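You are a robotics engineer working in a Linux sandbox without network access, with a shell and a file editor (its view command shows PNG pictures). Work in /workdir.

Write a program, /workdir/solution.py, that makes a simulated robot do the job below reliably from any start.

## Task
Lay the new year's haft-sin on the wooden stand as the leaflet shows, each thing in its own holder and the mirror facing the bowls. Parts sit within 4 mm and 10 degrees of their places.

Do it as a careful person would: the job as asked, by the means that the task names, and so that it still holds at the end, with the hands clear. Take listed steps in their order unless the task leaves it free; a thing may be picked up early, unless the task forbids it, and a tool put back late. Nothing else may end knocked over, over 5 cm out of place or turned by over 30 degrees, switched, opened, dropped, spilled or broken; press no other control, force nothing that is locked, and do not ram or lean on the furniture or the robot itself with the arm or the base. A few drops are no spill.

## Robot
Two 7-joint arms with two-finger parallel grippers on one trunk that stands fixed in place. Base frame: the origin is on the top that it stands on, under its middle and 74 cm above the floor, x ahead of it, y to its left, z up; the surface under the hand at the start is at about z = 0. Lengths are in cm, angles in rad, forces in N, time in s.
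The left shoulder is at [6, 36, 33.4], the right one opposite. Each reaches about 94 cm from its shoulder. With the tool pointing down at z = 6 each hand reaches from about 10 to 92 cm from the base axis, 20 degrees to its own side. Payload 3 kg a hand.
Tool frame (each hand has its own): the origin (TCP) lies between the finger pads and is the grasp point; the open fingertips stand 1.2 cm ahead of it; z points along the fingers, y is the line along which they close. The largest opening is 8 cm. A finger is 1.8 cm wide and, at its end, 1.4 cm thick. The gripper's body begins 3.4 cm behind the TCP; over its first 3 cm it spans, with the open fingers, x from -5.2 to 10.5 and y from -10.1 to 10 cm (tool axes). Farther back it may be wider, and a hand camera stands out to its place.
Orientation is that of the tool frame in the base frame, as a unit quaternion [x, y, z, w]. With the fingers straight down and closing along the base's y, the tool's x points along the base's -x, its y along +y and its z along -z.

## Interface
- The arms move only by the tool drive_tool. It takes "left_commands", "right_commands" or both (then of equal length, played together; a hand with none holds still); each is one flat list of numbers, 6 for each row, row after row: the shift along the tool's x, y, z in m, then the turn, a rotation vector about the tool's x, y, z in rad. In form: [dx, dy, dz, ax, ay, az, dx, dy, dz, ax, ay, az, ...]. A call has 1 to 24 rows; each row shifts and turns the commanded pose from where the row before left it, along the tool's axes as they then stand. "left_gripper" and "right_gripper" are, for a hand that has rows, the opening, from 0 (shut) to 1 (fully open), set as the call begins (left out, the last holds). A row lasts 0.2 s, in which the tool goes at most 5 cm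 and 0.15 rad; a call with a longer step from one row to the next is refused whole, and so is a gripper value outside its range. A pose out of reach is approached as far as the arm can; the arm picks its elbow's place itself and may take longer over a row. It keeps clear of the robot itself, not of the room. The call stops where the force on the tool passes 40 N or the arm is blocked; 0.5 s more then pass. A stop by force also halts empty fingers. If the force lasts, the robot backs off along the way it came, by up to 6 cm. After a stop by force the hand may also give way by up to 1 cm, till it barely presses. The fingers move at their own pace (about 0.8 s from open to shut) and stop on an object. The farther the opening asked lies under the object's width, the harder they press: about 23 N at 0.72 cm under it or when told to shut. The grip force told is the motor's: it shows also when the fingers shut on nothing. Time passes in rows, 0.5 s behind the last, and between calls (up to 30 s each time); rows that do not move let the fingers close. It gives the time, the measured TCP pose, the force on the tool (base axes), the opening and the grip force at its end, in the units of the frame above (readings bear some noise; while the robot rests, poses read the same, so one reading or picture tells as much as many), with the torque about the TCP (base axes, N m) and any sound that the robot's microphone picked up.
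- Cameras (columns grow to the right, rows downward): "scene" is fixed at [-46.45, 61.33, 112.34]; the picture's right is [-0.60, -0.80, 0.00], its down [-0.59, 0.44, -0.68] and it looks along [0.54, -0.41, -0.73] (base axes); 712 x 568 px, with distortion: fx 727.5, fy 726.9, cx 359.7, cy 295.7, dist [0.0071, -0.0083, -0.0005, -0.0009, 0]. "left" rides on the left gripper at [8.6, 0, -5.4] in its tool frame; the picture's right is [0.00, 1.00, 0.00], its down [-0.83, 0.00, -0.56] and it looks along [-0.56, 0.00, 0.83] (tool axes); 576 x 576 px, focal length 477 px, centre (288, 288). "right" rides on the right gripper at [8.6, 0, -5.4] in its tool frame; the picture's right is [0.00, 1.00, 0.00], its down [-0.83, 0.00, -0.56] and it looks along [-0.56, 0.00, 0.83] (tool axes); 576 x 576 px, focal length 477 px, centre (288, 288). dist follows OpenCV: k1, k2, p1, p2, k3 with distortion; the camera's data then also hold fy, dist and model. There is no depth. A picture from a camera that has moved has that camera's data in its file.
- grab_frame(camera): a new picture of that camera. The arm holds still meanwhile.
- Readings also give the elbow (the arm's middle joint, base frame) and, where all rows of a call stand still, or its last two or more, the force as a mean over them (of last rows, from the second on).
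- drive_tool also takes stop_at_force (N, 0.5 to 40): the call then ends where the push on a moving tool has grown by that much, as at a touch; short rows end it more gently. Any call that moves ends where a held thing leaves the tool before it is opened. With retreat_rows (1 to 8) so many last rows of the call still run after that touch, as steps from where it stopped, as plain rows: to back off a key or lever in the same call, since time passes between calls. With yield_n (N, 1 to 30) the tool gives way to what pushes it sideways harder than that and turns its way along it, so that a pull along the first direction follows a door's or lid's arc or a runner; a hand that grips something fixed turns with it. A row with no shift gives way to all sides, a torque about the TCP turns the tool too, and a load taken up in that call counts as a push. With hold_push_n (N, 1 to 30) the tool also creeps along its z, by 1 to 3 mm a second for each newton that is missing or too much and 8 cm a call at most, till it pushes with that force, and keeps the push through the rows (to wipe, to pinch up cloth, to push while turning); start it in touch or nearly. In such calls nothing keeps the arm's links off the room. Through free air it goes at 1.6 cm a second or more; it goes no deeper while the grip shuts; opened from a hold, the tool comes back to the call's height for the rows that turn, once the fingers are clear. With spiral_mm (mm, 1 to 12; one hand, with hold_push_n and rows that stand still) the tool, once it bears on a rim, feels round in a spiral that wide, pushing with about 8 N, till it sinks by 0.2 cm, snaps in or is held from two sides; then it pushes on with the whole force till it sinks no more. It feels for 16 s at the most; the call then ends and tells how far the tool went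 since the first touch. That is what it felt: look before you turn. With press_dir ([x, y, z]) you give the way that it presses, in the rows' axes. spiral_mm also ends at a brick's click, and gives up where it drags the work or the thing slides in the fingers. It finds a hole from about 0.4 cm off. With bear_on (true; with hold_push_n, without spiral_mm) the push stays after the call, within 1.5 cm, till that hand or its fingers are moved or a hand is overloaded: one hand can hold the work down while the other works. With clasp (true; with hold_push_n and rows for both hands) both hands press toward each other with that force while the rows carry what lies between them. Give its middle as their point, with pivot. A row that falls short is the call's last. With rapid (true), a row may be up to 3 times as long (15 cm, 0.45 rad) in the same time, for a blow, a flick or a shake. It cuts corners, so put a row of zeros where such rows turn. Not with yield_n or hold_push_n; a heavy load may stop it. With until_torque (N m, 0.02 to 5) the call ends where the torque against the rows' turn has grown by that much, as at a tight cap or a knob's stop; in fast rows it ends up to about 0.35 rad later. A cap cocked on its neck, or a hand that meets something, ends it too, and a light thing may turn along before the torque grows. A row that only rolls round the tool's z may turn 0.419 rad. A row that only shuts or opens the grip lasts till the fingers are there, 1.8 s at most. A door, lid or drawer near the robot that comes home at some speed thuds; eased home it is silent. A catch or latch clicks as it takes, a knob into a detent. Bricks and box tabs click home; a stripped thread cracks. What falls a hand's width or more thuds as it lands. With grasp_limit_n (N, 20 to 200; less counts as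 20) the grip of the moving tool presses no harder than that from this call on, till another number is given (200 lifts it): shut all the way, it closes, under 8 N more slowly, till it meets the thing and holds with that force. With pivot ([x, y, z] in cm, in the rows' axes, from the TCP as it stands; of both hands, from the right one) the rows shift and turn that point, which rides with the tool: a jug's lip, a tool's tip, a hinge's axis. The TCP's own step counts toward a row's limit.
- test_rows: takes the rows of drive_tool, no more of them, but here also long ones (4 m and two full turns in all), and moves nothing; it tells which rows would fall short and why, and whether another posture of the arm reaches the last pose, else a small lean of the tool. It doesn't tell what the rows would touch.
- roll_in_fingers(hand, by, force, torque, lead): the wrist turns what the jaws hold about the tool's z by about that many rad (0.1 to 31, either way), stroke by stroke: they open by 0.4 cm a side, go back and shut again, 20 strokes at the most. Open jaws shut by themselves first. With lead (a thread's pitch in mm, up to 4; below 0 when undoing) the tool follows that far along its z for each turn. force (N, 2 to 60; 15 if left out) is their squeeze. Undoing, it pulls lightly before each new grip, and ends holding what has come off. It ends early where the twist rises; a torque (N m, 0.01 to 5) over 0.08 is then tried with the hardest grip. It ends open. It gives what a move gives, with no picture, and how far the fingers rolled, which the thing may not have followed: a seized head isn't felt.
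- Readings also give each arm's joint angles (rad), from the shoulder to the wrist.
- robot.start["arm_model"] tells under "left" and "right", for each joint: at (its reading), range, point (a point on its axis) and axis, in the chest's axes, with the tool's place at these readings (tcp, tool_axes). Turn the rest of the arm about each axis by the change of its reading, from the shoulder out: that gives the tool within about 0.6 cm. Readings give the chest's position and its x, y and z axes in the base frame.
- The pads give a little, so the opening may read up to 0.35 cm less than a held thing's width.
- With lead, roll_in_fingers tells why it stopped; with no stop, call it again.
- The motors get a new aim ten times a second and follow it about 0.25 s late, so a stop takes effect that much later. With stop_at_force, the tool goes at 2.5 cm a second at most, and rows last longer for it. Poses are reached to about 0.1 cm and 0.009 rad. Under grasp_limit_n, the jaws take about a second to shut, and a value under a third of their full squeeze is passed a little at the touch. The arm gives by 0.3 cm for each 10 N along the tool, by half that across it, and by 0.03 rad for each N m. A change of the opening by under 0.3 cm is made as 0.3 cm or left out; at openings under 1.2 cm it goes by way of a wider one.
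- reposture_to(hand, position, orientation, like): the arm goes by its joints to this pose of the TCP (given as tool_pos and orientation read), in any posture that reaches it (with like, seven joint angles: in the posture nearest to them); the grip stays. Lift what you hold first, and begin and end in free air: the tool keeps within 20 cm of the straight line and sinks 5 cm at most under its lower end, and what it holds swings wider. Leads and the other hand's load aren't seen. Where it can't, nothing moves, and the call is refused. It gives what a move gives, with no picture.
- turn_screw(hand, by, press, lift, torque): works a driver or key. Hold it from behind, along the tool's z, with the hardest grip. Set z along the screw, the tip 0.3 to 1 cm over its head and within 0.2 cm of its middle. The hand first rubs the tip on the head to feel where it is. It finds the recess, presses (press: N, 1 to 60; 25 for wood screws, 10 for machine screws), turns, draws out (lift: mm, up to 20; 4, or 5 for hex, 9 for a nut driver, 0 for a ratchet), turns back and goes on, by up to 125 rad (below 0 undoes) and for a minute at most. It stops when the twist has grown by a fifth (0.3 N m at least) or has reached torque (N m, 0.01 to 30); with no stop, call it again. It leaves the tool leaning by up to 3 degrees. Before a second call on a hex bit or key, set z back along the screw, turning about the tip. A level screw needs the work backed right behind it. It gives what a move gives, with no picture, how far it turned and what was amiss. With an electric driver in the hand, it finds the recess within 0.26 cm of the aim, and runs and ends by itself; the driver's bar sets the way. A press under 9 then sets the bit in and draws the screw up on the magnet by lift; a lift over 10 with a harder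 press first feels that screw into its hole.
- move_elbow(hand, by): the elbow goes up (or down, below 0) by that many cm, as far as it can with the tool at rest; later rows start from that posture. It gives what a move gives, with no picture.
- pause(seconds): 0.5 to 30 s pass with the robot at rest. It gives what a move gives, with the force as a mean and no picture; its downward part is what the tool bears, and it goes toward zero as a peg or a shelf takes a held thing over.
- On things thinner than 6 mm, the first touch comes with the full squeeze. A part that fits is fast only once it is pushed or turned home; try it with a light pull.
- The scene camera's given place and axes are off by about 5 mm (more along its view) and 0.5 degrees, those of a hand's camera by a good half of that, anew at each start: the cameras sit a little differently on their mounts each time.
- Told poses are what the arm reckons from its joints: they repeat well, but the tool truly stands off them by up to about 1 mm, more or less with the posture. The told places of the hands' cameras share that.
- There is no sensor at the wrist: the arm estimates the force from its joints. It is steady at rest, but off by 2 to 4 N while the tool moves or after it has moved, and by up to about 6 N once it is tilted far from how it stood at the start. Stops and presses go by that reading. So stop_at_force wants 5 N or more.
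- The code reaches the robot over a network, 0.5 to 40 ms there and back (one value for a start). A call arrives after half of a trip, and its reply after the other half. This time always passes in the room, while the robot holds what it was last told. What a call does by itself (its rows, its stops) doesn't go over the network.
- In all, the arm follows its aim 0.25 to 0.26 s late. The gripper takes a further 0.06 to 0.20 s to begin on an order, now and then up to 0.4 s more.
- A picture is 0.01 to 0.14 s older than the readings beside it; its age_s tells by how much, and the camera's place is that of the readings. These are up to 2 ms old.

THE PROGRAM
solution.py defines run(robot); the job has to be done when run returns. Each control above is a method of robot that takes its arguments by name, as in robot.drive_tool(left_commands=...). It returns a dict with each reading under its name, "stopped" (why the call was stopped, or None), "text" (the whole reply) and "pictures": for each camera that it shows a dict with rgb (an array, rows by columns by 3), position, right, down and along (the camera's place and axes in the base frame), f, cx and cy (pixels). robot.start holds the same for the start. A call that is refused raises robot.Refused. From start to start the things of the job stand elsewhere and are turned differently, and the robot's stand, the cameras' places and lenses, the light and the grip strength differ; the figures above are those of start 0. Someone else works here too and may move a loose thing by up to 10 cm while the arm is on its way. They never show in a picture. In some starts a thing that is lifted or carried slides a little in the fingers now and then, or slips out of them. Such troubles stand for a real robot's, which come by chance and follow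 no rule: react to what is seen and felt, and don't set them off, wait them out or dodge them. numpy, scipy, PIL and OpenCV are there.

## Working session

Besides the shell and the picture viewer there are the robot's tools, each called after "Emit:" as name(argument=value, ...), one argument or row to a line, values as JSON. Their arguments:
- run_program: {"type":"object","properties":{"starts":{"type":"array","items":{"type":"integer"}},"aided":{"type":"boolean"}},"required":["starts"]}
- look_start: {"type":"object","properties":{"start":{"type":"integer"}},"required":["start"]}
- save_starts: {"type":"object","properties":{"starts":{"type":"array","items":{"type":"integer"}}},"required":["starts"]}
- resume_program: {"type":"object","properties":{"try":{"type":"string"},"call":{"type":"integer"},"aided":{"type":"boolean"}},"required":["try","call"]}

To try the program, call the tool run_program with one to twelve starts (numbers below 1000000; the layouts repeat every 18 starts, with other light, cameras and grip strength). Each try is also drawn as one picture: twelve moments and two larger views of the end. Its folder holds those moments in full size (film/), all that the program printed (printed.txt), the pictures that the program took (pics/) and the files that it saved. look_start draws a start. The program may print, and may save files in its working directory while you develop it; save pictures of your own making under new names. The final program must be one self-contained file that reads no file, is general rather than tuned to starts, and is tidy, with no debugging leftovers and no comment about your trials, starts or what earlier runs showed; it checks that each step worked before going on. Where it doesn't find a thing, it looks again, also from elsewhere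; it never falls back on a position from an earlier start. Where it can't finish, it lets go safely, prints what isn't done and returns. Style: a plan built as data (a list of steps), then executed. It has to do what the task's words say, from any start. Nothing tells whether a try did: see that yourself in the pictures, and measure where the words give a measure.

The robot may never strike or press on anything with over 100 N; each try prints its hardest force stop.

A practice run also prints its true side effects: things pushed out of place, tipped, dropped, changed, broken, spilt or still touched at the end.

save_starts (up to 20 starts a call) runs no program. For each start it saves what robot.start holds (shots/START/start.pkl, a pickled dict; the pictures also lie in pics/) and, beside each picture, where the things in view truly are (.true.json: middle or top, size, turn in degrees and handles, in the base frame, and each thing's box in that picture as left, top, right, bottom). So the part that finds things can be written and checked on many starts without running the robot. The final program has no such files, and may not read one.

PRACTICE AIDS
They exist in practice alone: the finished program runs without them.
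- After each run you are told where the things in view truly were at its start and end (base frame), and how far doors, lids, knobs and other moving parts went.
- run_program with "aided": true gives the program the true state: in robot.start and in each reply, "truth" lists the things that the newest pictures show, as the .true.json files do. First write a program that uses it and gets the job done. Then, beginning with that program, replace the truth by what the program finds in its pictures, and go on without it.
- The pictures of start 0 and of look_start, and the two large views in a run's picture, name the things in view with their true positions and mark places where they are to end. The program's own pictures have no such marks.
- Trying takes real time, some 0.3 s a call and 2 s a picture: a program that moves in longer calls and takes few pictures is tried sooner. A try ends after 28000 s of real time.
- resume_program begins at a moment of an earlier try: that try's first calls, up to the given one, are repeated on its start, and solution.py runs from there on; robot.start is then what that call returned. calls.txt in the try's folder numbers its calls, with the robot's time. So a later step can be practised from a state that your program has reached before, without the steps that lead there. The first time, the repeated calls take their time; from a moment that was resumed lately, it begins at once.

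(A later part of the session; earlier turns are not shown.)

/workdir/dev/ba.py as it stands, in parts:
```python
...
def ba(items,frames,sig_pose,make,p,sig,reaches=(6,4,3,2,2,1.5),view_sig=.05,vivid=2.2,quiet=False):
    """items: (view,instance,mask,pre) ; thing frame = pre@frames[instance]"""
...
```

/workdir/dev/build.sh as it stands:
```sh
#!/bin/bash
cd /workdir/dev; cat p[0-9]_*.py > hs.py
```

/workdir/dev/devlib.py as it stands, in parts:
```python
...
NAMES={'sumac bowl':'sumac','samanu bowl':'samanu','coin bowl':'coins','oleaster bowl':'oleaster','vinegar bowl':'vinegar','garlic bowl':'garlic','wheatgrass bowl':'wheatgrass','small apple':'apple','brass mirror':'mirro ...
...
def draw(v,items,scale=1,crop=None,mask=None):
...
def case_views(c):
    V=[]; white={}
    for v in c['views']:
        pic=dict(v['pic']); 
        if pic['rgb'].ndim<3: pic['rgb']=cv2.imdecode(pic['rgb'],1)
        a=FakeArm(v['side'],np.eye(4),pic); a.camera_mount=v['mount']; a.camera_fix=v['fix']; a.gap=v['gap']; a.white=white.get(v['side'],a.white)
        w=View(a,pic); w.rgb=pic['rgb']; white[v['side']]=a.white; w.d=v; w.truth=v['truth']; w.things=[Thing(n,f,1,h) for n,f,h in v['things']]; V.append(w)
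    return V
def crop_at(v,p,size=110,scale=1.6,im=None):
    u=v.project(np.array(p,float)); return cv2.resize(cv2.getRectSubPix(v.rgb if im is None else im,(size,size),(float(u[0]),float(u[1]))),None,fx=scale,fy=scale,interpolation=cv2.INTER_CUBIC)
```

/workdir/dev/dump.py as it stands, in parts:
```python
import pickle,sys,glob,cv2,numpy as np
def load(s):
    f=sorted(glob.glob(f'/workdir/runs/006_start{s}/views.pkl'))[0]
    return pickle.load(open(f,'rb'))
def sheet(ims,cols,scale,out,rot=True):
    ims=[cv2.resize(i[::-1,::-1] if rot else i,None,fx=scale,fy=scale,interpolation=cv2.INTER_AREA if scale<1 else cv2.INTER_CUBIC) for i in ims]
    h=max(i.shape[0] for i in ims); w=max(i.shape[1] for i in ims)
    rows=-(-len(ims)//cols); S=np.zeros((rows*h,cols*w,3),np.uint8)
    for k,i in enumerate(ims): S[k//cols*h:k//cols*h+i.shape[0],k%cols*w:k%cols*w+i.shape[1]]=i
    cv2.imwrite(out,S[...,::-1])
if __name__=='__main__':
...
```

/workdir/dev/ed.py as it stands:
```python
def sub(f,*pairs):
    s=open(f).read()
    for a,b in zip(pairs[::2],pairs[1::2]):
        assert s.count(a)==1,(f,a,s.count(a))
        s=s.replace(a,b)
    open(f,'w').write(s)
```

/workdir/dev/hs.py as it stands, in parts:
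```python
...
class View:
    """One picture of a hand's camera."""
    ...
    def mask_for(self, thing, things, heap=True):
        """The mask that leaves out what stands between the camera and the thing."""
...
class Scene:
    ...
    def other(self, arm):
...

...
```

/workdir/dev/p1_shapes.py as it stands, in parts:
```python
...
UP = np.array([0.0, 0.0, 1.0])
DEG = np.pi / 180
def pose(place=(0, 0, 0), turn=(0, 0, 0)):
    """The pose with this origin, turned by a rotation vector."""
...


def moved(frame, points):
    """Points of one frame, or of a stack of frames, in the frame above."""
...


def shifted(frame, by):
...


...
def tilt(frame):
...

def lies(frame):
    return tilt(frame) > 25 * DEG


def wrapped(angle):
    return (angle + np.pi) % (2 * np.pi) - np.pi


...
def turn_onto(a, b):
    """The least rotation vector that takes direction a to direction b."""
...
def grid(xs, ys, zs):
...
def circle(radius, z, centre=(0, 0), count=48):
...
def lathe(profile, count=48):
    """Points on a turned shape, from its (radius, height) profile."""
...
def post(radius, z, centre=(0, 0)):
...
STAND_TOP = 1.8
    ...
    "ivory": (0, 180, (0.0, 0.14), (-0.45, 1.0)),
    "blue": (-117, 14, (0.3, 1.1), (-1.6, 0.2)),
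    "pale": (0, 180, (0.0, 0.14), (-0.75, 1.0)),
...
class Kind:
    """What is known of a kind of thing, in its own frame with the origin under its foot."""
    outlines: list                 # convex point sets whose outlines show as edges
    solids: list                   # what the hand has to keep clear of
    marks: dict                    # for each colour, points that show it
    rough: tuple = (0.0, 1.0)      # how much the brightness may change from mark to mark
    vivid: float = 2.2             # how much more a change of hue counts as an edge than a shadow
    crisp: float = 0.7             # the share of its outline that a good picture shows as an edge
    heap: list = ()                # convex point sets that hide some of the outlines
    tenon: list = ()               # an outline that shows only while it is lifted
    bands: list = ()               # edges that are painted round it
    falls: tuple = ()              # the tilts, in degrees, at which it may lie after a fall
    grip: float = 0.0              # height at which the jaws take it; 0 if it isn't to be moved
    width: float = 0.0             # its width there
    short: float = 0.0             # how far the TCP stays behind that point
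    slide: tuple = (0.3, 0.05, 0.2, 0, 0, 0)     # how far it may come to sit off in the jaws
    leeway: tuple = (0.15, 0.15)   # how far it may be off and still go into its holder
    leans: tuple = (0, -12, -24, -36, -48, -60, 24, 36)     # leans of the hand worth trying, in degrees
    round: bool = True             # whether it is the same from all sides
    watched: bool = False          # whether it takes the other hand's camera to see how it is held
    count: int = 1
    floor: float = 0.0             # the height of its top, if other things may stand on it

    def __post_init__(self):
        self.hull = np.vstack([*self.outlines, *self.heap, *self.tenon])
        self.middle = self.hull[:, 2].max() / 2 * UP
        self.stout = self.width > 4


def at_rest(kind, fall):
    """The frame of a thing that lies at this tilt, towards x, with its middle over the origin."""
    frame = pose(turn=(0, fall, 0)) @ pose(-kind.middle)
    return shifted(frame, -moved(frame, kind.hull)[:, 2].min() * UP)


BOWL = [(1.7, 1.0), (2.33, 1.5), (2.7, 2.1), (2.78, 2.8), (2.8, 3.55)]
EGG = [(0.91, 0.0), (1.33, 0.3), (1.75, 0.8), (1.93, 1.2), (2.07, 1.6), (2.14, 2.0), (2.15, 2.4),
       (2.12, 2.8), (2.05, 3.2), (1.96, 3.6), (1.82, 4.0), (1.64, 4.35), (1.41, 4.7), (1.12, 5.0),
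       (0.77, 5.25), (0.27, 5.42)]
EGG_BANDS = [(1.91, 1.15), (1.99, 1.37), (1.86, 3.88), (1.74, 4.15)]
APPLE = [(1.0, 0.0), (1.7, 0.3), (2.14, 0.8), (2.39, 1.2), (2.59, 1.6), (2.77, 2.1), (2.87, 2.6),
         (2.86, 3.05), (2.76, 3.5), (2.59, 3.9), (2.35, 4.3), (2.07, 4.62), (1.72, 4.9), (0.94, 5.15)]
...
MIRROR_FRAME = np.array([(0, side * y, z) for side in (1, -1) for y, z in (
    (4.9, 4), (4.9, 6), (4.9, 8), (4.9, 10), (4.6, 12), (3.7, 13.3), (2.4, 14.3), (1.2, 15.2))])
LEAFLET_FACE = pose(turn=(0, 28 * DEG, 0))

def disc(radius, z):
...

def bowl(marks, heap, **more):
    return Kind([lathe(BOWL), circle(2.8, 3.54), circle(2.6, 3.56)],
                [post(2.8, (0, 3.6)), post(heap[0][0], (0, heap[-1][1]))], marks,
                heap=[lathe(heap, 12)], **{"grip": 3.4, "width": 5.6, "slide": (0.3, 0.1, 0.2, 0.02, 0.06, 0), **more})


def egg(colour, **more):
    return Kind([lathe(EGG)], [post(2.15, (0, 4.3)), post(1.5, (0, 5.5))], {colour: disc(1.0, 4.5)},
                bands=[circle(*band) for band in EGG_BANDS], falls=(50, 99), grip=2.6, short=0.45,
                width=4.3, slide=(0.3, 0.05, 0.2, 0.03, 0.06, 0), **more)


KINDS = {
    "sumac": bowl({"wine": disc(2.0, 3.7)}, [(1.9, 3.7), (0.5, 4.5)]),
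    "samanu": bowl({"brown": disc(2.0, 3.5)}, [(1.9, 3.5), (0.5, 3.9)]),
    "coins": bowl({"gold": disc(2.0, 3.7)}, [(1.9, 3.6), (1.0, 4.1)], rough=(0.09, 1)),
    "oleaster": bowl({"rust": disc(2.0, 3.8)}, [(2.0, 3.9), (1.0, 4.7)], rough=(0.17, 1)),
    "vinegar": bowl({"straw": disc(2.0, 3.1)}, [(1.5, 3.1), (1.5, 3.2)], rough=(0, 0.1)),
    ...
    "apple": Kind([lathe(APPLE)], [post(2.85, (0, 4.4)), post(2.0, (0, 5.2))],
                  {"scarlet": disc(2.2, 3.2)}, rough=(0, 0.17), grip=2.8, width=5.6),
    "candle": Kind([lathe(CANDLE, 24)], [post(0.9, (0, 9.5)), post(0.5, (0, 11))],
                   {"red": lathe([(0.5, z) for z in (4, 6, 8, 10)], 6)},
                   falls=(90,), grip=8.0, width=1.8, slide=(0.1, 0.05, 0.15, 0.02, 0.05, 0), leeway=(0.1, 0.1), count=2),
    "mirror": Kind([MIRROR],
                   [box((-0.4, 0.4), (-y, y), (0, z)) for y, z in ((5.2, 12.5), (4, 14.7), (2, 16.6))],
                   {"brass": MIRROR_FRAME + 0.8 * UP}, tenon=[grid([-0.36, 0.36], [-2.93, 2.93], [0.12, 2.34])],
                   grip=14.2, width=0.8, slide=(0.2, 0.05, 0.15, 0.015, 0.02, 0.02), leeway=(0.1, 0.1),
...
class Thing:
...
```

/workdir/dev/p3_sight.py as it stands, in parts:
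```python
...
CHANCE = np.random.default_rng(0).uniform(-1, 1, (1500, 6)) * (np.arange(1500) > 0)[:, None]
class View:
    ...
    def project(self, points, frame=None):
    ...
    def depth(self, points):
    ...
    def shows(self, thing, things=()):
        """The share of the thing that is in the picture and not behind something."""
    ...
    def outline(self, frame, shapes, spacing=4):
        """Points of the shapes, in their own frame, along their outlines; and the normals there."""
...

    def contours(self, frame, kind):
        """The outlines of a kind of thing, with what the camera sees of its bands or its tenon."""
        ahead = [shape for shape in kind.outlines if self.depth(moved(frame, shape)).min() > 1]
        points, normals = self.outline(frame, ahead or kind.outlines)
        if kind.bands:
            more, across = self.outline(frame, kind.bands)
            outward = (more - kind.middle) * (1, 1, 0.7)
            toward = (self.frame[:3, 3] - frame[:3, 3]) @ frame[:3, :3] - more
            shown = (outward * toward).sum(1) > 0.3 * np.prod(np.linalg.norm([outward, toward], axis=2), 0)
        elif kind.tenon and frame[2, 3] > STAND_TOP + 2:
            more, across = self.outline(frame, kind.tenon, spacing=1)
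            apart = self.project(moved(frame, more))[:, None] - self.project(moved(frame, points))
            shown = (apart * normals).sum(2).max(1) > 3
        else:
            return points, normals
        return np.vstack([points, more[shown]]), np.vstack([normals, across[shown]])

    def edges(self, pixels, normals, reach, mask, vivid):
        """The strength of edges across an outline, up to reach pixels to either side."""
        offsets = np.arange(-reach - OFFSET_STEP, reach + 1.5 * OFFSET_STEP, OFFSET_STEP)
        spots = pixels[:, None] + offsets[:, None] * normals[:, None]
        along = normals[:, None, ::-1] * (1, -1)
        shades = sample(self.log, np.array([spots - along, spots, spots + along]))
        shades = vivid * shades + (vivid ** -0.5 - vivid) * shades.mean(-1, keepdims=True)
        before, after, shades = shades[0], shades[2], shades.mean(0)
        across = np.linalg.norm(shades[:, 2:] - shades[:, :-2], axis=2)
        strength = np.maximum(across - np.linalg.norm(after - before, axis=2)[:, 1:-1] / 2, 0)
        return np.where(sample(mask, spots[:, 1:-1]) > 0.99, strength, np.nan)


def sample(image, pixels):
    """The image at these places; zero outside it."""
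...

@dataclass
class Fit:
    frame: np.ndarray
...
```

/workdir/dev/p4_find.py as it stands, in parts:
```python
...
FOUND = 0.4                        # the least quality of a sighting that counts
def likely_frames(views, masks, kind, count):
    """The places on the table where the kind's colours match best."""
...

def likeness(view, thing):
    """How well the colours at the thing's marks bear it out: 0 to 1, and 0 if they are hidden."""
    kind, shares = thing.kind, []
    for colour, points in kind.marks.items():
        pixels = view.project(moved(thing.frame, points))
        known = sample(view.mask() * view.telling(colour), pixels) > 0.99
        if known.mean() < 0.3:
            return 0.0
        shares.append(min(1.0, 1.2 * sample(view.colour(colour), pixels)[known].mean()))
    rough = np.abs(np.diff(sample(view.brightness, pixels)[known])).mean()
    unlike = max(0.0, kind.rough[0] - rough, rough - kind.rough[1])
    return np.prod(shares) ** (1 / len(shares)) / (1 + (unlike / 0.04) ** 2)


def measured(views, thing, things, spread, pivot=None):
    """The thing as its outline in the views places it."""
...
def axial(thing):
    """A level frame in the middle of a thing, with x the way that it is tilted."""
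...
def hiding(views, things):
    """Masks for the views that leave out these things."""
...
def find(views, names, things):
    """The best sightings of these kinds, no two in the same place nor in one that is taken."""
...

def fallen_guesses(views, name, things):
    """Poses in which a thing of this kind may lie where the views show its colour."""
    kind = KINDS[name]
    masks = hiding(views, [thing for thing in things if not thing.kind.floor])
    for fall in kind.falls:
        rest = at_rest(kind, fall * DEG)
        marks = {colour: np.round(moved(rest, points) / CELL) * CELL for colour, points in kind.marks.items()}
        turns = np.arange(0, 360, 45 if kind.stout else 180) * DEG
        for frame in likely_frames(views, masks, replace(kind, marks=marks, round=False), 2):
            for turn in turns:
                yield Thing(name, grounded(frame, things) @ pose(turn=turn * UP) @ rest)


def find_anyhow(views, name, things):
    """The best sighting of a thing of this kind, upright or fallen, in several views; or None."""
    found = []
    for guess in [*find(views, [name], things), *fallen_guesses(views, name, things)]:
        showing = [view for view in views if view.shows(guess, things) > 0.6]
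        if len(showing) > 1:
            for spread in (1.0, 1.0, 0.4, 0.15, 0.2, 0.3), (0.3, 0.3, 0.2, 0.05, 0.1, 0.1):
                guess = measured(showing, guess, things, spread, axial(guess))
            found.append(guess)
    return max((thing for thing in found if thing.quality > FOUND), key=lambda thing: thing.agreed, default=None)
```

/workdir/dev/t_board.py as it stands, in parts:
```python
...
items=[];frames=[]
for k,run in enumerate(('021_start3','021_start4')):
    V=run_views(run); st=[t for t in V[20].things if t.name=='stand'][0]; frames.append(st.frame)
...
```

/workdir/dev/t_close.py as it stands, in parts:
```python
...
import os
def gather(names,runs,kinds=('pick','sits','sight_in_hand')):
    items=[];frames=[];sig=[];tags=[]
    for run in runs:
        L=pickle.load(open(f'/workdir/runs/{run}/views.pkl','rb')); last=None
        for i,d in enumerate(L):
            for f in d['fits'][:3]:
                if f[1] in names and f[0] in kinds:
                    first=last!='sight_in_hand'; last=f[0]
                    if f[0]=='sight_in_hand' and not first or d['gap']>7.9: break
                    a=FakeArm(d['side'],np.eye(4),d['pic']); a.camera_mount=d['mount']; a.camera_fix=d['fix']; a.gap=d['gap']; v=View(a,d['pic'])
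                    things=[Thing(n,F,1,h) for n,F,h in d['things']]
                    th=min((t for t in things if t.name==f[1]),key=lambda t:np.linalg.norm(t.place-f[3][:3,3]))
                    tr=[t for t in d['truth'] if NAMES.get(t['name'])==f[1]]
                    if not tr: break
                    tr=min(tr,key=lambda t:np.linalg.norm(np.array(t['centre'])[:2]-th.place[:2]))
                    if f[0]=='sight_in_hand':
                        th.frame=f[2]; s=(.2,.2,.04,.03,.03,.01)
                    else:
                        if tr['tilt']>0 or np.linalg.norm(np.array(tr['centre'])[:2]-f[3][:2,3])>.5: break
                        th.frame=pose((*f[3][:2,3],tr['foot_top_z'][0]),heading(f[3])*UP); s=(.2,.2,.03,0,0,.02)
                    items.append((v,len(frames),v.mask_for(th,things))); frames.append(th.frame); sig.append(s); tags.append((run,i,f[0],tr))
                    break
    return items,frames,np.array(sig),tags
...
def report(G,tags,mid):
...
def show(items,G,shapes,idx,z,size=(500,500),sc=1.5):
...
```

```bash
cd /workdir/dev; export OMP_NUM_THREADS=1 OPENBLAS_NUM_THREADS=1; cp -r /workdir/dev /tmp/dev_ctx7_start 2>/dev/null
cat > /tmp/e.py <<'E'
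from ed import sub
sub('p1_shapes.py',
'''    return tilt(frame) > 25 * DEG''','''    return tilt(frame) > 12 * DEG''',
'''def wrapped(angle):''','''def unit(vectors):
    return vectors / np.linalg.norm(vectors, axis=-1, keepdims=True)


def wrapped(angle):''',
'''@dataclass
class Solid:''','''def surface(profile, count=14):
    """Points on a turned shape and the normals there; its profile runs from the foot out and up."""
    along = unit(np.gradient(np.array(profile, float), axis=0))
    return lathe(profile, count), lathe(along[:, ::-1] * (1, -1), count)


def directions(count):
    """Unit vectors, spread evenly."""
    z, angle = np.linspace(0.999, -0.999, count), 2.4 * np.arange(count)
    return np.c_[np.sqrt(1 - z * z) * np.cos(angle), np.sqrt(1 - z * z) * np.sin(angle), z]


@dataclass
class Solid:''',
'''    "blue": (-117''','''    "turquoise": (186, 9, (0.4, 1.6), (-2.2, 0.2)),
    "blue": (-117''',
'''    rough: tuple = (0.0, 1.0) ''','''    skin: dict = None              # for each colour, points and normals all over it
    rough: tuple = (0.0, 1.0) ''',
'''an outline that shows only while it is lifted
    bands: list = ()               # edges that are painted round it
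    falls: tuple = ()              # the tilts, in degrees, at which it may lie after a fall
''','''an outline that shows only while it is lifted or lies
    bands: list = ()               # edges round it: radius, height and the normal's slope in degrees
''',
'''def at_rest(kind, fall):
    """The frame of a thing that lies at this tilt, towards x, with its middle over the origin."""
    frame = pose(turn=(0, fall, 0)) @ pose(-kind.middle)
    return shifted(frame, -moved(frame, kind.hull)[:, 2].min() * UP)


''','''FOOT = [(1.5, 0.0), (1.5, 0.9)]
''',
'''EGG_BANDS = [(1.91, 1.15), (1.99, 1.37), (1.86, 3.88), (1.74, 4.15)]''',
'''EGG_BANDS = [(1.91, 1.15, -25), (1.99, 1.37, -22), (1.86, 3.88, 22), (1.74, 4.15, 28)]''',
'''def bowl(marks, heap, **more):
    return Kind([lathe(BOWL), circle(2.8, 3.54), circle(2.6, 3.56)],
                [post(2.8, (0, 3.6)), post(heap[0][0], (0, heap[-1][1]))], marks,
                heap=[lathe(heap, 12)], **{"grip": 3.4, "width": 5.6, "slide": (0.3, 0.1, 0.2, 0.02, 0.06, 0), **more})
''','''def bowl(marks, heap, **more):
    glaze = surface([(0.7, 0), (1.35, 0), (1.5, 0.4), *BOWL[1:-1], (2.8, 3.25)])
    filling = surface([heap[0], np.mean(heap, 0), heap[-1], (heap[-1][0] / 2, heap[-1][1])])
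    usual = {"grip": 3.4, "width": 5.6, "slide": (0.3, 0.1, 0.2, 0.02, 0.06, 0)}
    return Kind([lathe(BOWL)], [post(2.8, (0, 3.6)), post(heap[0][0], (0, heap[-1][1]))], marks,
                {"turquoise": glaze, next(iter(marks)): filling}, heap=[lathe(heap, 12)], tenon=[lathe(FOOT)],
                bands=[(2.8, 3.54, 90), (2.6, 3.56, 90), (*FOOT[0], -90)], **{**usual, **more})
''',
'''                bands=[circle(*band) for band in EGG_BANDS], falls=(50, 99), grip=2.6, short=0.45,
''','''                {colour: surface(EGG)}, bands=EGG_BANDS, grip=2.6, short=0.45,
''',
'''{"scarlet": disc(2.2, 3.2)}, rough''','''{"scarlet": disc(2.2, 3.2)}, {"scarlet": surface(APPLE)}, rough''',
'''                   falls=(90,), grip=8.0''','''                   {"red": surface([(0.885, z) for z in np.linspace(0.2, 8.5, 8)] + [(0.6, 9.7), (0.3, 11)])},
                   grip=8.0''',
'''{"brass": MIRROR_FRAME + 0.8 * UP}, tenon''','''{"brass": MIRROR_FRAME + 0.8 * UP}, MIRROR_SKIN, tenon''',
'''LEAFLET_FACE =''','''MIRROR_SKIN = {"brass": (np.vstack([MIRROR_FRAME + (x, 0, 0) for x in (-0.38, 0.38)]),
                         np.repeat([(-1, 0, 0), (1, 0, 0)], len(MIRROR_FRAME), 0)),
               "plum": (grid([0.38], np.linspace(-4, 4, 5), [3.5, 6, 8.5, 11]), np.array([(1, 0, 0)]))}
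LEAFLET_FACE =''')
s=open('p3_sight.py').read()
a=s.index('    def contours('); b=s.index('    def edges(')
s=s[:a]+'''    def facing(self, frame, points, normals):
        """Whether a thing's surface, for one frame or a stack of them, is turned to the camera there."""
        eye = (self.frame[:3, 3] - frame[..., None, :3, 3]) @ frame[..., :3, :3]
        return (unit(eye - points) * normals).sum(-1) > 0.2

    def contours(self, frame, kind):
        """The outlines of a kind of thing, with what the camera sees of its tenon and its bands."""
        ahead = [shape for shape in kind.outlines if self.depth(moved(frame, shape)).min() > 1]
        parts = [self.outline(frame, ahead or kind.outlines)]
        if kind.tenon and (frame[2, 3] > STAND_TOP + 2 or lies(frame)):
            points, normals = self.outline(frame, kind.tenon, spacing=2)
            apart = self.project(moved(frame, points))[:, None] - self.project(moved(frame, parts[0][0]))
            shown = (apart * parts[0][1]).sum(2).max(1) > 2
            parts.append((points[shown], normals[shown]))
        for radius, z, slope in kind.bands:
            points, normals = self.outline(frame, [circle(radius, z)])
            outward = np.cos(slope * DEG) * points * (1, 1, 0) / radius + np.sin(slope * DEG) * UP
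            shown = self.facing(frame, points, outward)
            parts.append((points[shown], normals[shown]))
        return [np.vstack(part) for part in zip(*parts)]

'''+s[b:]
open('p3_sight.py','w').write(s)
s=open('p4_find.py').read()
a=s.index('def fallen_guesses(')
s=s[:a]+'''def fallen_guesses(views, name, things):
    """Poses, turned any way, that lay the skin of a thing of this kind on its colours in the views."""
    kind = KINDS[name]
    masks = hiding(views, [thing for thing in things if not thing.kind.floor])
    blob = replace(kind, marks={next(iter(kind.skin)): disc(1.5, 2.5)}, round=True)
    for spot in likely_frames(views, masks, blob, 2):
        frames = np.array([pose(spot[:3, 3] + 2.5 * UP, turn_onto(UP, way)) @ pose(-kind.middle, spin * UP)
                           for way, spin in zip(directions(30), np.arange(30))])
        for size, chances in zip(np.geomspace(1, 0.08, 16), np.split(CHANCE[:480], 16)):
            steps = [pose(kind.middle + 2 * chance[:3], 0.6 * chance[3:]) @ pose(-kind.middle)
                     for chance in size * np.vstack([CHANCE[0], chances])]
            trials = frames[:, None] @ np.array(steps)
            scores = resemblance(views, masks, kind, trials)
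            frames = trials[np.arange(len(frames)), scores.argmax(1)]
        kept = []
        for frame, score in sorted(zip(frames, scores.max(1)), key=lambda pair: -pair[1]):
            if score > 0.85 * scores.max() and all(frame[:3, 2] @ other[:3, 2] < 0.9 for other in kept):
                kept.append(frame)
        yield from (Thing(name, frame) for frame in kept[:4])


def find_anyhow(views, name, things):
    """The best sighting of a thing of this kind, upright or fallen, in several views; or None."""
    found = []
    for guess in [*find(views, [name], things), *fallen_guesses(views, name, things)]:
        showing = [view for view in views if view.shows(guess, things) > 0.6]
        if len(showing) > 1:
            for size in (2.5, 1.0):
                guess = measured(showing, guess, things, size * np.repeat([0.2, 0.08], 3), axial(guess))
            found.append(guess)
    return max((thing for thing in found if thing.quality > FOUND), key=lambda thing: thing.agreed, default=None)


'''
s=s.replace('''def likeness(view, thing):
    """How well the colours at the thing's marks bear it out: 0 to 1, and 0 if they are hidden."""
    kind, shares = thing.kind, []
''','''def resemblance(views, masks, kind, frames):
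    """For each frame, the share of the skin in view that has its colour; what is hidden counts half."""
    hits, total = 0, 1e-3
    for view, mask in zip(views, masks):
        for colour, (points, normals) in kind.skin.items():
            shown = view.facing(frames, points, normals)
            votes = sample(0.5 + (view.colour(colour) - 0.5) * mask, view.project(moved(frames, points)))
            hits, total = hits + (votes * shown).sum(-1), total + shown.sum(-1)
    return hits / total


def likeness(view, thing):
    """How well the colours at the thing's marks bear it out: 0 to 1, and 0 if they are hidden."""
    kind, shares = thing.kind, []
    if lies(thing.frame):
        return min(1.0, 1.4 * resemblance([view], [view.mask()], kind, thing.frame))
''')
open('p4_find.py','w').write(s)
E
python3 - < /tmp/e.py && ./build.sh
cat > t_fall.py <<'E'
from devlib import *
C=pickle.load(open('fallen.pkl','rb')); ims=[]; OUT={}
idx=[int(a) for a in sys.argv[2:]] or range(len(C)); nv=int(sys.argv[1])
for i in idx:
    c=C[i]; V=case_views(c)[:nv]; t=c['truth']; things=V[0].things; t0=time.time()
    for th in things:
        if th.name!='stand' and th.kind.grip:
            tr=[x for v in V for x in v.truth if NAMES.get(x['name'])==th.name]
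            if tr:
                x=min(tr,key=lambda x:np.linalg.norm(np.array(x['centre'])-th.middle))
                if np.linalg.norm(np.array(x['centre'])-th.middle)>1: th.frame=shifted(th.frame,np.array(x['centre'])-th.middle)
    f=find_anyhow(V,c['name'],things)
    if f:
        OUT[i]=f.frame
        print(i,c['name'],'true',t['tilt'],'got %.0f'%(tilt(f.frame)/DEG),'err',f.middle-t['centre'],'q%.2f a%.2f %.1fs'%(f.quality,f.agreed,time.time()-t0),'***'*int(abs(tilt(f.frame)/DEG-t['tilt'])>6 or np.linalg.norm(f.middle-t['centre'])>.35))
        for v in V[:4]: ims.append(crop_at(v,t['centre'],120,1.5,draw(v,[(f.frame,f.kind)])))
    else: print(i,c['name'],t['tilt'],'NONE ***')
if len(idx)<12: sheet(ims,8,1,'a.png')
else: pickle.dump(OUT,open('fallen_fit.pkl','wb'))
E
python3 t_fall.py 3
```

```text
0 mirror 87 NONE ***
1 apple true 0 got 100 err [0.11 0.01 0.17] q0.83 a0.58 2.3s ***
2 garlic true 135 got 136 err [-0.03  0.14  0.  ] q0.98 a0.69 2.5s 
3 yellow egg true 99 got 99 err [0.08 0.09 0.02] q0.90 a0.67 3.3s 
4 blue egg true 99 got 169 err [-0.32 -0.17 -0.31] q0.46 a0.40 2.7s ***
5 sumac true 157 got 156 err [-0.01  0.12 -0.19] q0.76 a0.53 1.9s 
6 oleaster true 0 got 0 err [0.02 0.07 0.09] q1.00 a0.70 1.8s 
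7 candle 19 NONE ***
8 candle true 90 got 90 err [0.1  0.04 0.1 ] q1.00 a0.96 2.0s 
9 apple true 68 got 83 err [0.18 0.13 0.21] q0.87 a0.61 2.6s ***
10 yellow egg true 0 got 3 err [-0.   0.1  0.2] q0.91 a0.64 3.1s 
11 blue egg true 120 got 46 err [0.15 0.01 0.06] q0.72 a0.60 3.0s ***
12 samanu true 60 got 59 err [0.13 0.09 0.04] q1.00 a0.72 2.3s 
13 sumac true 60 got 59 err [0.01 0.14 0.07] q0.95 a0.66 1.8s 
14 vinegar true 180 got 163 err [-0.21  0.18 -0.5 ] q0.79 a0.55 2.2s ***
15 oleaster true 152 got 153 err [ 0.08 -0.06 -0.04] q0.98 a0.68 2.4s 
16 mirror 90 NONE ***
17 candle true 90 got 90 err [-0.07  0.03  0.11] q1.00 a0.91 1.9s 
18 wheatgrass true 90 got 90 err [0.01 0.07 0.  ] q1.00 a0.79 1.6s 
19 apple true 180 got 130 err [-0.18  0.15 -0.33] q1.00 a0.80 2.2s ***
20 blue egg true 20 got 20 err [-0.02  0.07  0.12] q0.95 a0.83 2.3s 
21 sumac true 180 got 133 err [-0.18  0.05 -0.94] q0.68 a0.48 1.7s ***
22 vinegar true 180 got 160 err [-0.19 -0.06 -0.53] q0.91 a0.64 2.3s ***
23 oleaster true 0 got 2 err [ 0.17  0.04 -0.02] q0.92 a0.64 2.1s 
24 apple true 85 got 88 err [-0.07  0.13 -0.05] q1.00 a0.75 2.4s 
25 garlic true 0 got 1 err [-0.04 -0.06  0.07] q1.00 a0.82 1.9s 
26 yellow egg true 99 got 20 err [ 0.33  0.08 -0.1 ] q0.72 a0.51 2.5s ***
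27 blue egg true 0 got 0 err [-0.01 -0.05  0.16] q1.00 a0.88 2.4s 
28 vinegar true 0 got 6 err [-0.16 -0.18 -0.1 ] q0.96 a0.67 2.0s 
29 oleaster true 60 got 60 err [-0.04  0.1   0.08] q1.00 a0.75 1.8s 
30 coins true 0 got 3 err [ 0.09 -0.04  0.04] q0.97 a0.68 2.0s 
31 mirror true 90 got 24 err [-7.    0.94 -0.41] q0.44 a0.31 1.3s ***
32 wheatgrass true 93 got 91 err [ 0.13 -0.08 -0.09] q1.00 a0.72 2.0s 
33 apple true 0 got 109 err [0.16 0.07 0.18] q0.94 a0.66 2.3s ***
34 garlic 0 NONE ***
35 samanu true 0 got 92 err [-12.04 -17.85   1.1 ] q1.00 a0.72 2.1s ***
36 oleaster true 60 got 59 err [0.16 0.11 0.05] q0.85 a0.59 2.1s 
```

```bash
cd /workdir/dev; export OMP_NUM_THREADS=1 OPENBLAS_NUM_THREADS=1; cat > t_foot.py <<'E'
from ba import *
C=pickle.load(open('fallen.pkl','rb')); FIT=pickle.load(open('fallen_fit.pkl','rb'))
items=[];frames=[]
for i in (2,5,12,13,14,15,18,21,22,29,32,36):
    c=C[i]; V=case_views(c); t=c['truth']; k=KINDS[c['name']]
    F=FIT[i] if t['tilt']<179 else pose(t['centre'],(np.pi,0,0))@pose((0,0,-t['size'][2]/2))
    th=Thing(c['name'],F)
    for v in V: items.append((v,len(frames),v.mask_for(th,v.things)))
    frames.append(F)
make=lambda p:[lathe([(p[0],p[1]),(p[2],1.25),(p[3],1.6),(p[4],2.1),(p[5],2.8),(2.8,3.55)]),lathe([(p[6],p[7]),(p[6],p[1])]),circle(p[6],p[7])]
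p,G,d=ba(items,frames,(.2,.2,.2,.05,.05,.001),make,(1.5,.9,2.03,2.4,2.7,2.78,1.5,0),np.array([.2,.1,.2,.2,.1,.1,.2,.05]),view_sig=.07)
ims=[crop_at(v,moved(G[k],np.array([[0,0,1.8]]))[0],100,2.4,draw(v,[(G[k],make(p))])) for k,(v,i,m) in enumerate(items) if i in(0,1,3,4,6,7)]
sheet(ims,6,1,'a.png')
E
python3 t_foot.py
```

```text
p [1.409 0.912 1.966 2.317 2.576 2.72  1.427 0.004] medres 0.38 agree 0.70 n 48 view rms [0.016 0.008 0.007] pose mean [ 0.012 -0.012 -0.009  0.001 -0.003 -0.   ] rms [0.057 0.062 0.044 0.006 0.008 0.   ]
```

View /workdir/dev/a.png

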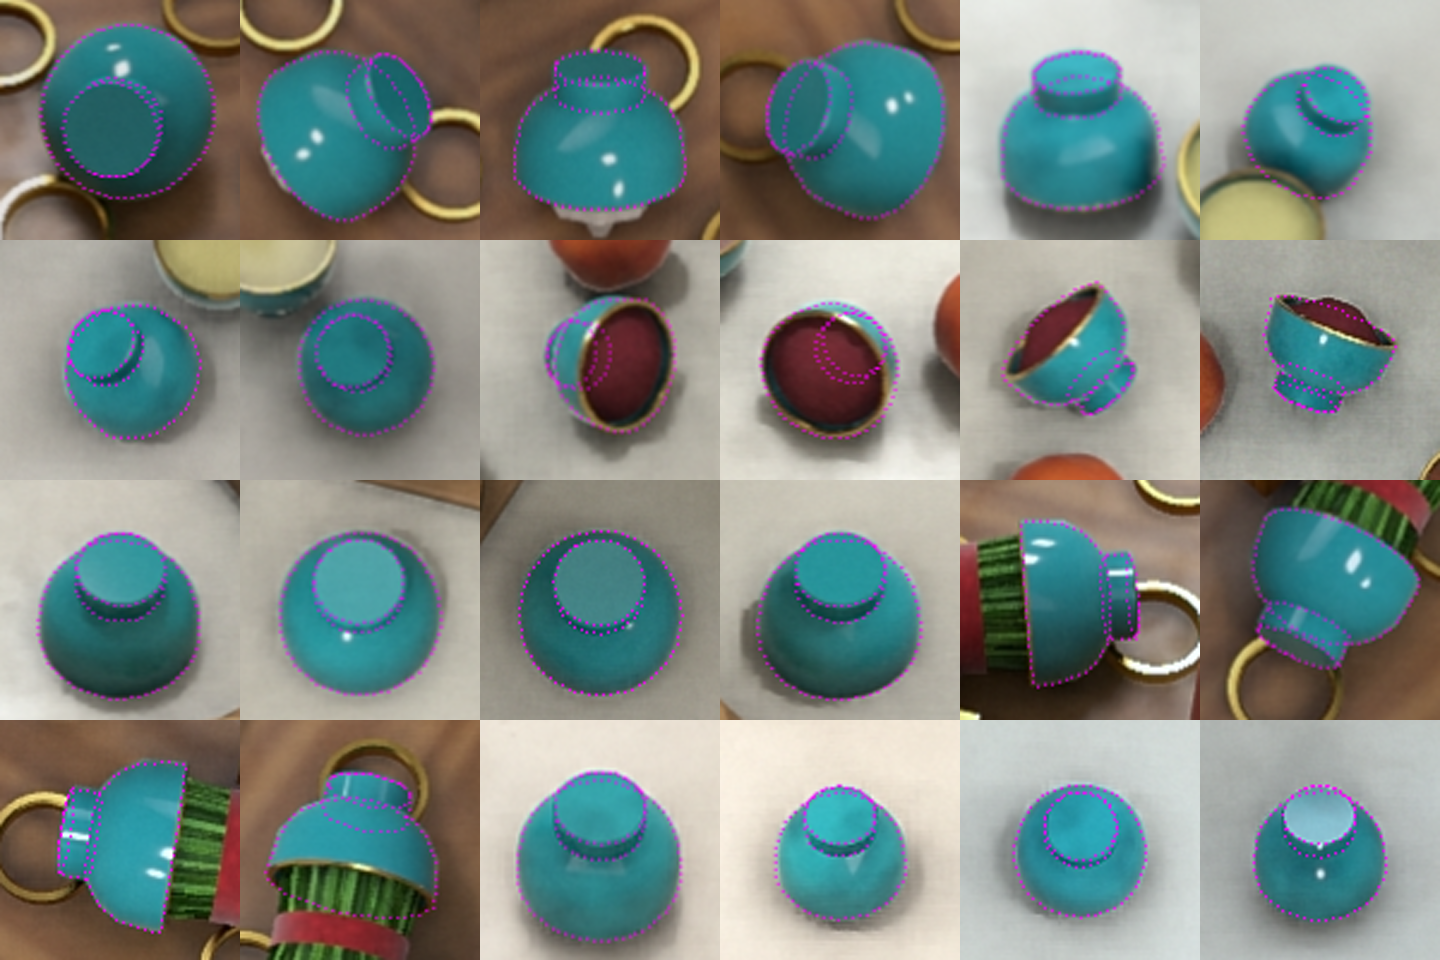

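```bash
cd /workdir/dev; export OMP_NUM_THREADS=1 OPENBLAS_NUM_THREADS=1; ls ../runs | tr '\n' ' '; python3 - <<'E'
from ed import sub
sub('t_close.py',"        for i,d in enumerate(L):\n","        for i,d in enumerate(L):\n            if d['pic']['rgb'].ndim<3 and any(f[1] in names for f in d['fits']): d['pic']['rgb']=cv2.imdecode(d['pic']['rgb'],1)\n",
"v=View(a,d['pic'])","v=View(a,d['pic']); v.rgb=d['pic']['rgb']; v.colours=v.brightness=None")
E
cat > t_foot2.py <<'E'
from t_close import *
R=['021_start3','021_start4','022_start1','022_start2','022_start5','022_start6']
items,frames,sig,tags=gather(['sumac','samanu','vinegar','coins'],R,('sight_in_hand','sits'))
make=lambda p:[lathe([(p[0],.9),(p[1],1.25),(p[2],1.6),(p[3],2.1),(p[4],2.8),(p[5],p[6])]),circle(p[5],p[6]),circle(p[7],p[8])]
p,G,d=ba(items,frames,sig,make,(1.42,1.97,2.32,2.58,2.72,2.8,3.55,2.6,3.56),np.array([.01,.1,.1,.1,.1,.1,.1,.1,.1]),view_sig=.02); report(G,tags,2)
k=[i for i,t in enumerate(tags) if t[2]=='sight_in_hand'][::4]
show(items,G,make(p)+[lathe([(1.45,0),(1.45,.9)])],k[:6],2,(480,480),1.3)
E
python3 t_foot2.py
```

```text
002_start1 003_start12 004_start12 005_start12 006_start18 006_start19 006_start20 006_start21 006_start22 006_start23 006_start24 006_start25 006_start26 006_start27 006_start28 006_start29 007_start4 008_start4 009_start4 010_start4 011_start4 012_start4 013_start0 013_start1 013_start2 013_start3 013_start5 013_start6 014_start12 015_start12 016_start5 017_start13 018_start2 018_start9 019_start3 019_start4 020_start1 020_start12 021_start3 021_start4 022_start0 022_start1 022_start2 022_start5 022_start6 022_start7 022_start8 022_start9 023_start10 023_start12 023_start14 023_start16 023_start17 023_start8 p [1.42  1.97  2.424 2.708 2.72  2.796 3.508 2.598 3.562] medres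 0.36 agree 0.79 n 48 view rms [0.001 0.    0.003] pose mean [0.011 0.005 0.001 0.    0.002 0.   ] rms [0.055 0.039 0.009 0.006 0.006 0.   ]
   sits 24 mean [ 0.03 -0.01  0.  ] std [0.07 0.07 0.01]
   sight_in_hand 24 mean [ 0.03 -0.    0.03] std [0.06 0.06 0.05]
```

View /workdir/dev/a.png

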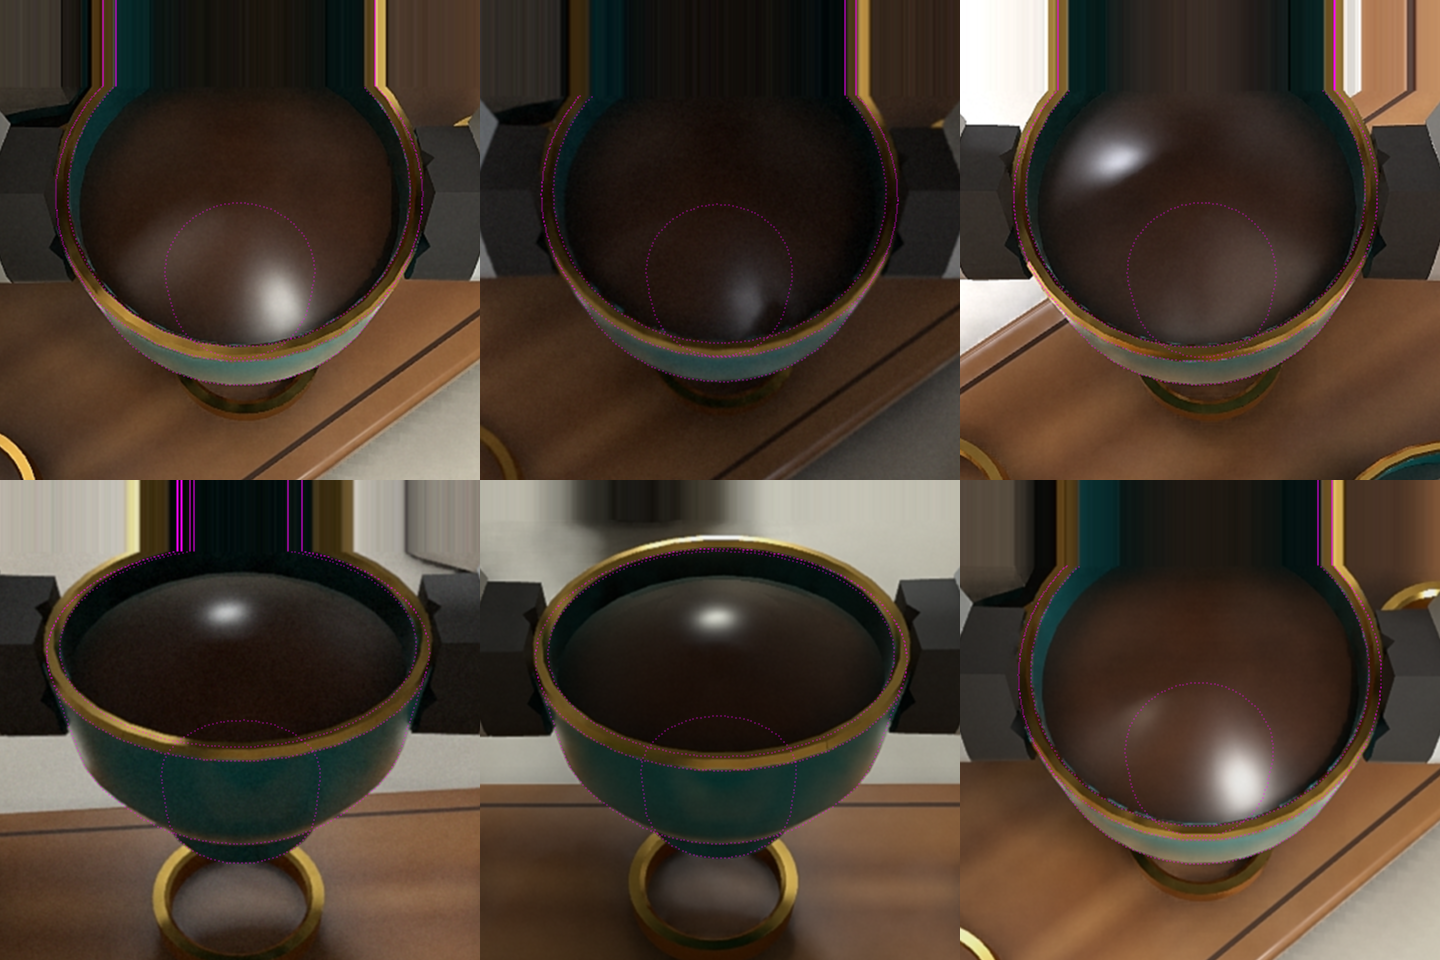

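```bash
cd /workdir/dev; export OMP_NUM_THREADS=1 OPENBLAS_NUM_THREADS=1; sed -i 's/FOOT = \[(1.5, 0.0), (1.5, 0.9)\]/FOOT = [(1.46, 0.0), (1.46, 0.9)]/' p1_shapes.py; ./build.sh; cat > /tmp/a.py <<'E'
import sys; sys.path.insert(0,'/workdir/dev')
from devlib import *
C=pickle.load(open('fallen.pkl','rb'))
for i in (14,21,22,4,11,26,34,35,7):
    c=C[i]; V=case_views(c)[:3]; t=c['truth']; things=V[0].things; k=KINDS[c['name']]
    print(i,c['name'],t['tilt'],[round(v.depth(np.array(t['centre']))) for v in V],[(o.name,o.middle-t['centre']) for o in things if np.linalg.norm((o.middle-t['centre'])[:2])<7])
    G=list(fallen_guesses(V,c['name'],things))
    if t['tilt'] in(180,0): G.append(Thing(c['name'],pose(t['centre'],(t['tilt']*DEG,0,0))@pose((0,0,-t['size'][2]/2))))
    M=hiding(V,[o for o in things if not o.kind.floor])
    for g in G:
        r0=resemblance(V,M,k,g.frame); t0=tilt(g.frame)/DEG
        for size in (2.5,1): g=measured(V,g,things,size*np.repeat([.2,.08],3),axial(g))
        print('    %.0f r%.2f -> %.0f r%.2f a%.2f'%(t0,r0,tilt(g.frame)/DEG,resemblance(V,M,k,g.frame),g.agreed),g.middle-t['centre'],[round(float(v.shows(g,things)),2) for v in V])
E
python3 /tmp/a.py
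```

```text
14 vinegar 180 [38, 38, 38] []
    162 r0.88 -> 164 r0.83 a0.60 [-0.22  0.16 -0.46] [1.0, 1.0, 1.0]
    135 r0.85 -> 141 r0.84 a0.50 [ 0.32 -0.12 -0.91] [1.0, 1.0, 1.0]
    114 r0.80 -> 128 r0.75 a0.42 [-0.17 -0.46 -1.44] [1.0, 1.0, 1.0]
    126 r0.79 -> 141 r0.76 a0.45 [ 0.34  0.5  -1.49] [1.0, 1.0, 1.0]
    167 r0.88 -> 165 r0.84 a0.57 [-0.21  0.15 -0.45] [1.0, 1.0, 1.0]
    136 r0.85 -> 140 r0.84 a0.52 [ 0.33 -0.1  -0.92] [1.0, 1.0, 1.0]
    114 r0.79 -> 119 r0.78 a0.42 [-0.29 -0.43 -1.24] [1.0, 1.0, 1.0]
    140 r0.79 -> 136 r0.73 a0.47 [-0.6   0.51 -0.8 ] [1.0, 1.0, 1.0]
    180 r0.77 -> 176 r0.76 a0.60 [-0.06  0.08 -0.04] [1.0, 1.0, 1.0]
21 sumac 180 [38, 48, 48] []
    123 r0.96 -> 134 r0.93 a0.48 [-0.18  0.04 -0.9 ] [1.0, 1.0, 1.0]
    113 r0.94 -> 120 r0.93 a0.45 [ 0.06  0.18 -1.29] [1.0, 1.0, 1.0]
    139 r0.94 -> 138 r0.92 a0.38 [-0.4   0.19 -1.17] [1.0, 1.0, 1.0]
    140 r0.92 -> 142 r0.88 a0.38 [ 0.07  0.4  -0.58] [1.0, 1.0, 1.0]
    123 r0.96 -> 132 r0.94 a0.42 [-0.1   0.02 -0.91] [1.0, 1.0, 1.0]
    118 r0.94 -> 121 r0.92 a0.44 [ 0.05  0.21 -1.25] [1.0, 1.0, 1.0]
    138 r0.94 -> 136 r0.91 a0.37 [-0.4   0.22 -1.14] [1.0, 1.0, 1.0]
    144 r0.92 -> 168 r0.88 a0.51 [-0.13  0.1  -0.44] [1.0, 1.0, 1.0]
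    180 r0.92 -> 178 r0.91 a0.60 [-0.01  0.05 -0.03] [1.0, 1.0, 1.0]
22 vinegar 180 [38, 38, 38] []
    164 r0.88 -> 165 r0.82 a0.65 [-0.13 -0.06 -0.41] [1.0, 1.0, 1.0]
    138 r0.84 -> 133 r0.79 a0.43 [ 0.58  0.07 -0.96] [1.0, 1.0, 1.0]
    142 r0.81 -> 161 r0.82 a0.67 [-0.19 -0.08 -0.5 ] [1.0, 1.0, 1.0]
    112 r0.80 -> 120 r0.76 a0.46 [ 0.13 -0.61 -1.55] [1.0, 1.0, 1.0]
    166 r0.88 -> 165 r0.83 a0.65 [-0.12 -0.06 -0.4 ] [1.0, 1.0, 1.0]
    139 r0.84 -> 136 r0.80 a0.43 [ 0.54  0.07 -0.89] [1.0, 1.0, 1.0]
    117 r0.80 -> 133 r0.76 a0.49 [-0.11 -0.7  -1.14] [1.0, 1.0, 1.0]
    115 r0.79 -> 119 r0.76 a0.40 [ 0.55 -0.5  -1.43] [1.0, 1.0, 1.0]
    180 r0.78 -> 178 r0.79 a0.64 [ 0.12 -0.12  0.03] [1.0, 1.0, 1.0]
4 blue egg 99 [38, 38, 39] []
    36 r0.64 -> 45 r0.62 a0.40 [-0.24 -0.12 -0.31] [1.0, 1.0, 1.0]
    167 r0.62 -> 169 r0.55 a0.40 [-0.32 -0.17 -0.31] [1.0, 1.0, 1.0]
    152 r0.59 -> 167 r0.50 a0.35 [-0.45 -0.6  -1.08] [1.0, 1.0, 1.0]
    4 r0.57 -> 25 r0.51 a0.35 [-0.16 -0.08 -1.46] [1.0, 1.0, 1.0]
    131 r0.36 -> 131 r0.36 a0.00 [35.17 -4.4  -2.71] [0.0, 0.0, 0.0]
    146 r0.35 -> 146 r0.35 a0.00 [35.08 -4.89 -2.09] [0.01, 0.0, 0.0]
    124 r0.35 -> 124 r0.35 a0.00 [36.9  -5.14 -2.59] [0.0, 0.0, 0.0]
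    83 r0.35 -> 83 r0.35 a0.00 [35.   -4.58 -1.48] [0.0, 0.0, 0.0]
11 blue egg 120 [38, 38, 38] []
    34 r0.66 -> 46 r0.58 a0.60 [0.15 0.01 0.06] [1.0, 1.0, 1.0]
    50 r0.62 -> 51 r0.57 a0.51 [ 0.18  0.24 -0.07] [1.0, 1.0, 1.0]
    162 r0.56 -> 143 r0.52 a0.59 [ 0.02  0.14 -0.16] [1.0, 1.0, 1.0]
    34 r0.50 -> 34 r0.50 a0.00 [-11.56   7.08  -0.02] [0.0, 0.0, 0.02]
    66 r0.50 -> 66 r0.50 a0.00 [-10.53   6.25   0.95] [0.0, 0.01, 0.0]
    4 r0.50 -> 22 r0.50 a0.50 [-9.98  6.58  1.19] [0.0, 1.0, 0.0]
    38 r0.50 -> 41 r0.50 a0.44 [-10.54   6.81   0.92] [1.0, 0.0, 1.0]
26 yellow egg 99 [38, 38, 38] []
    29 r0.73 -> 30 r0.63 a0.41 [ 0.23 -0.02 -0.31] [1.0, 1.0, 1.0]
    168 r0.72 -> 161 r0.67 a0.43 [ 0.35 -0.04 -0.39] [1.0, 1.0, 1.0]
    33 r0.70 -> 45 r0.67 a0.44 [-0.01 -0.22 -0.31] [1.0, 1.0, 1.0]
    17 r0.69 -> 20 r0.66 a0.51 [ 0.33  0.08 -0.1 ] [1.0, 1.0, 1.0]
    127 r0.18 -> 129 r0.14 a0.26 [-8.94 28.14  1.25] [0.56, 0.0, 0.0]
    67 r0.17 -> 64 r0.16 a0.33 [-8.2  30.76  4.76] [0.56, 0.0, 0.0]
    154 r0.17 -> 157 r0.15 a0.42 [-7.26 26.03  6.41] [0.49, 0.0, 0.0]
    105 r0.17 -> 110 r0.16 a0.53 [-8.47 30.73  4.56] [0.44, 0.0, 0.0]
34 garlic 0 [38, 38, 48] []
    25 r0.87 -> 28 r0.85 a0.03 [  9.18 -23.26  -2.23] [0.72, 0.36, 0.9]
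    29 r0.95 -> 29 r0.94 a0.05 [-2.82 17.19 -1.66] [0.81, 0.68, 0.97]
    0 r0.80 -> 2 r0.84 a0.61 [0.02 0.01 0.02] [1.0, 1.0, 1.0]
35 samanu 0 [38, 39, 39] []
    88 r0.57 -> 86 r0.51 a0.43 [-12.15 -19.06  -0.74] [0.13, 0.88, 0.65]
    84 r0.54 -> 78 r0.47 a0.30 [-10.93 -19.12  -1.45] [1.0, 0.23, 0.23]
    131 r0.51 -> 126 r0.47 a0.40 [-11.51 -18.28   1.34] [0.17, 0.86, 0.79]
    23 r0.51 -> 18 r0.48 a0.45 [-11.8  -18.55   0.72] [0.18, 0.06, 0.24]
    28 r0.50 -> 25 r0.50 a0.40 [-1.83 14.77  0.23] [0.03, 1.0, 1.0]
    69 r0.50 -> 70 r0.50 a0.22 [-1.32 15.09  0.35] [0.1, 0.06, 0.1]
    37 r0.50 -> 18 r0.49 a0.54 [-1.81 15.07 -0.82] [0.2, 0.0, 0.05]
    74 r0.50 -> 74 r0.50 a0.05 [-2.09 15.47  0.18] [0.05, 0.0, 0.03]
    0 r0.77 -> 2 r0.78 a0.66 [0.05 0.04 0.07] [1.0, 1.0, 1.0]
7 candle 19 [38, 39, 37] []
    172 r1.00 -> 172 r0.73 a0.23 [-1.87 -3.2  -5.23] [1.0, 1.0, 1.0]
    143 r0.50 -> 144 r0.43 a0.32 [-29.33 -30.9   -3.18] [0.0, 1.0, 0.0]
```

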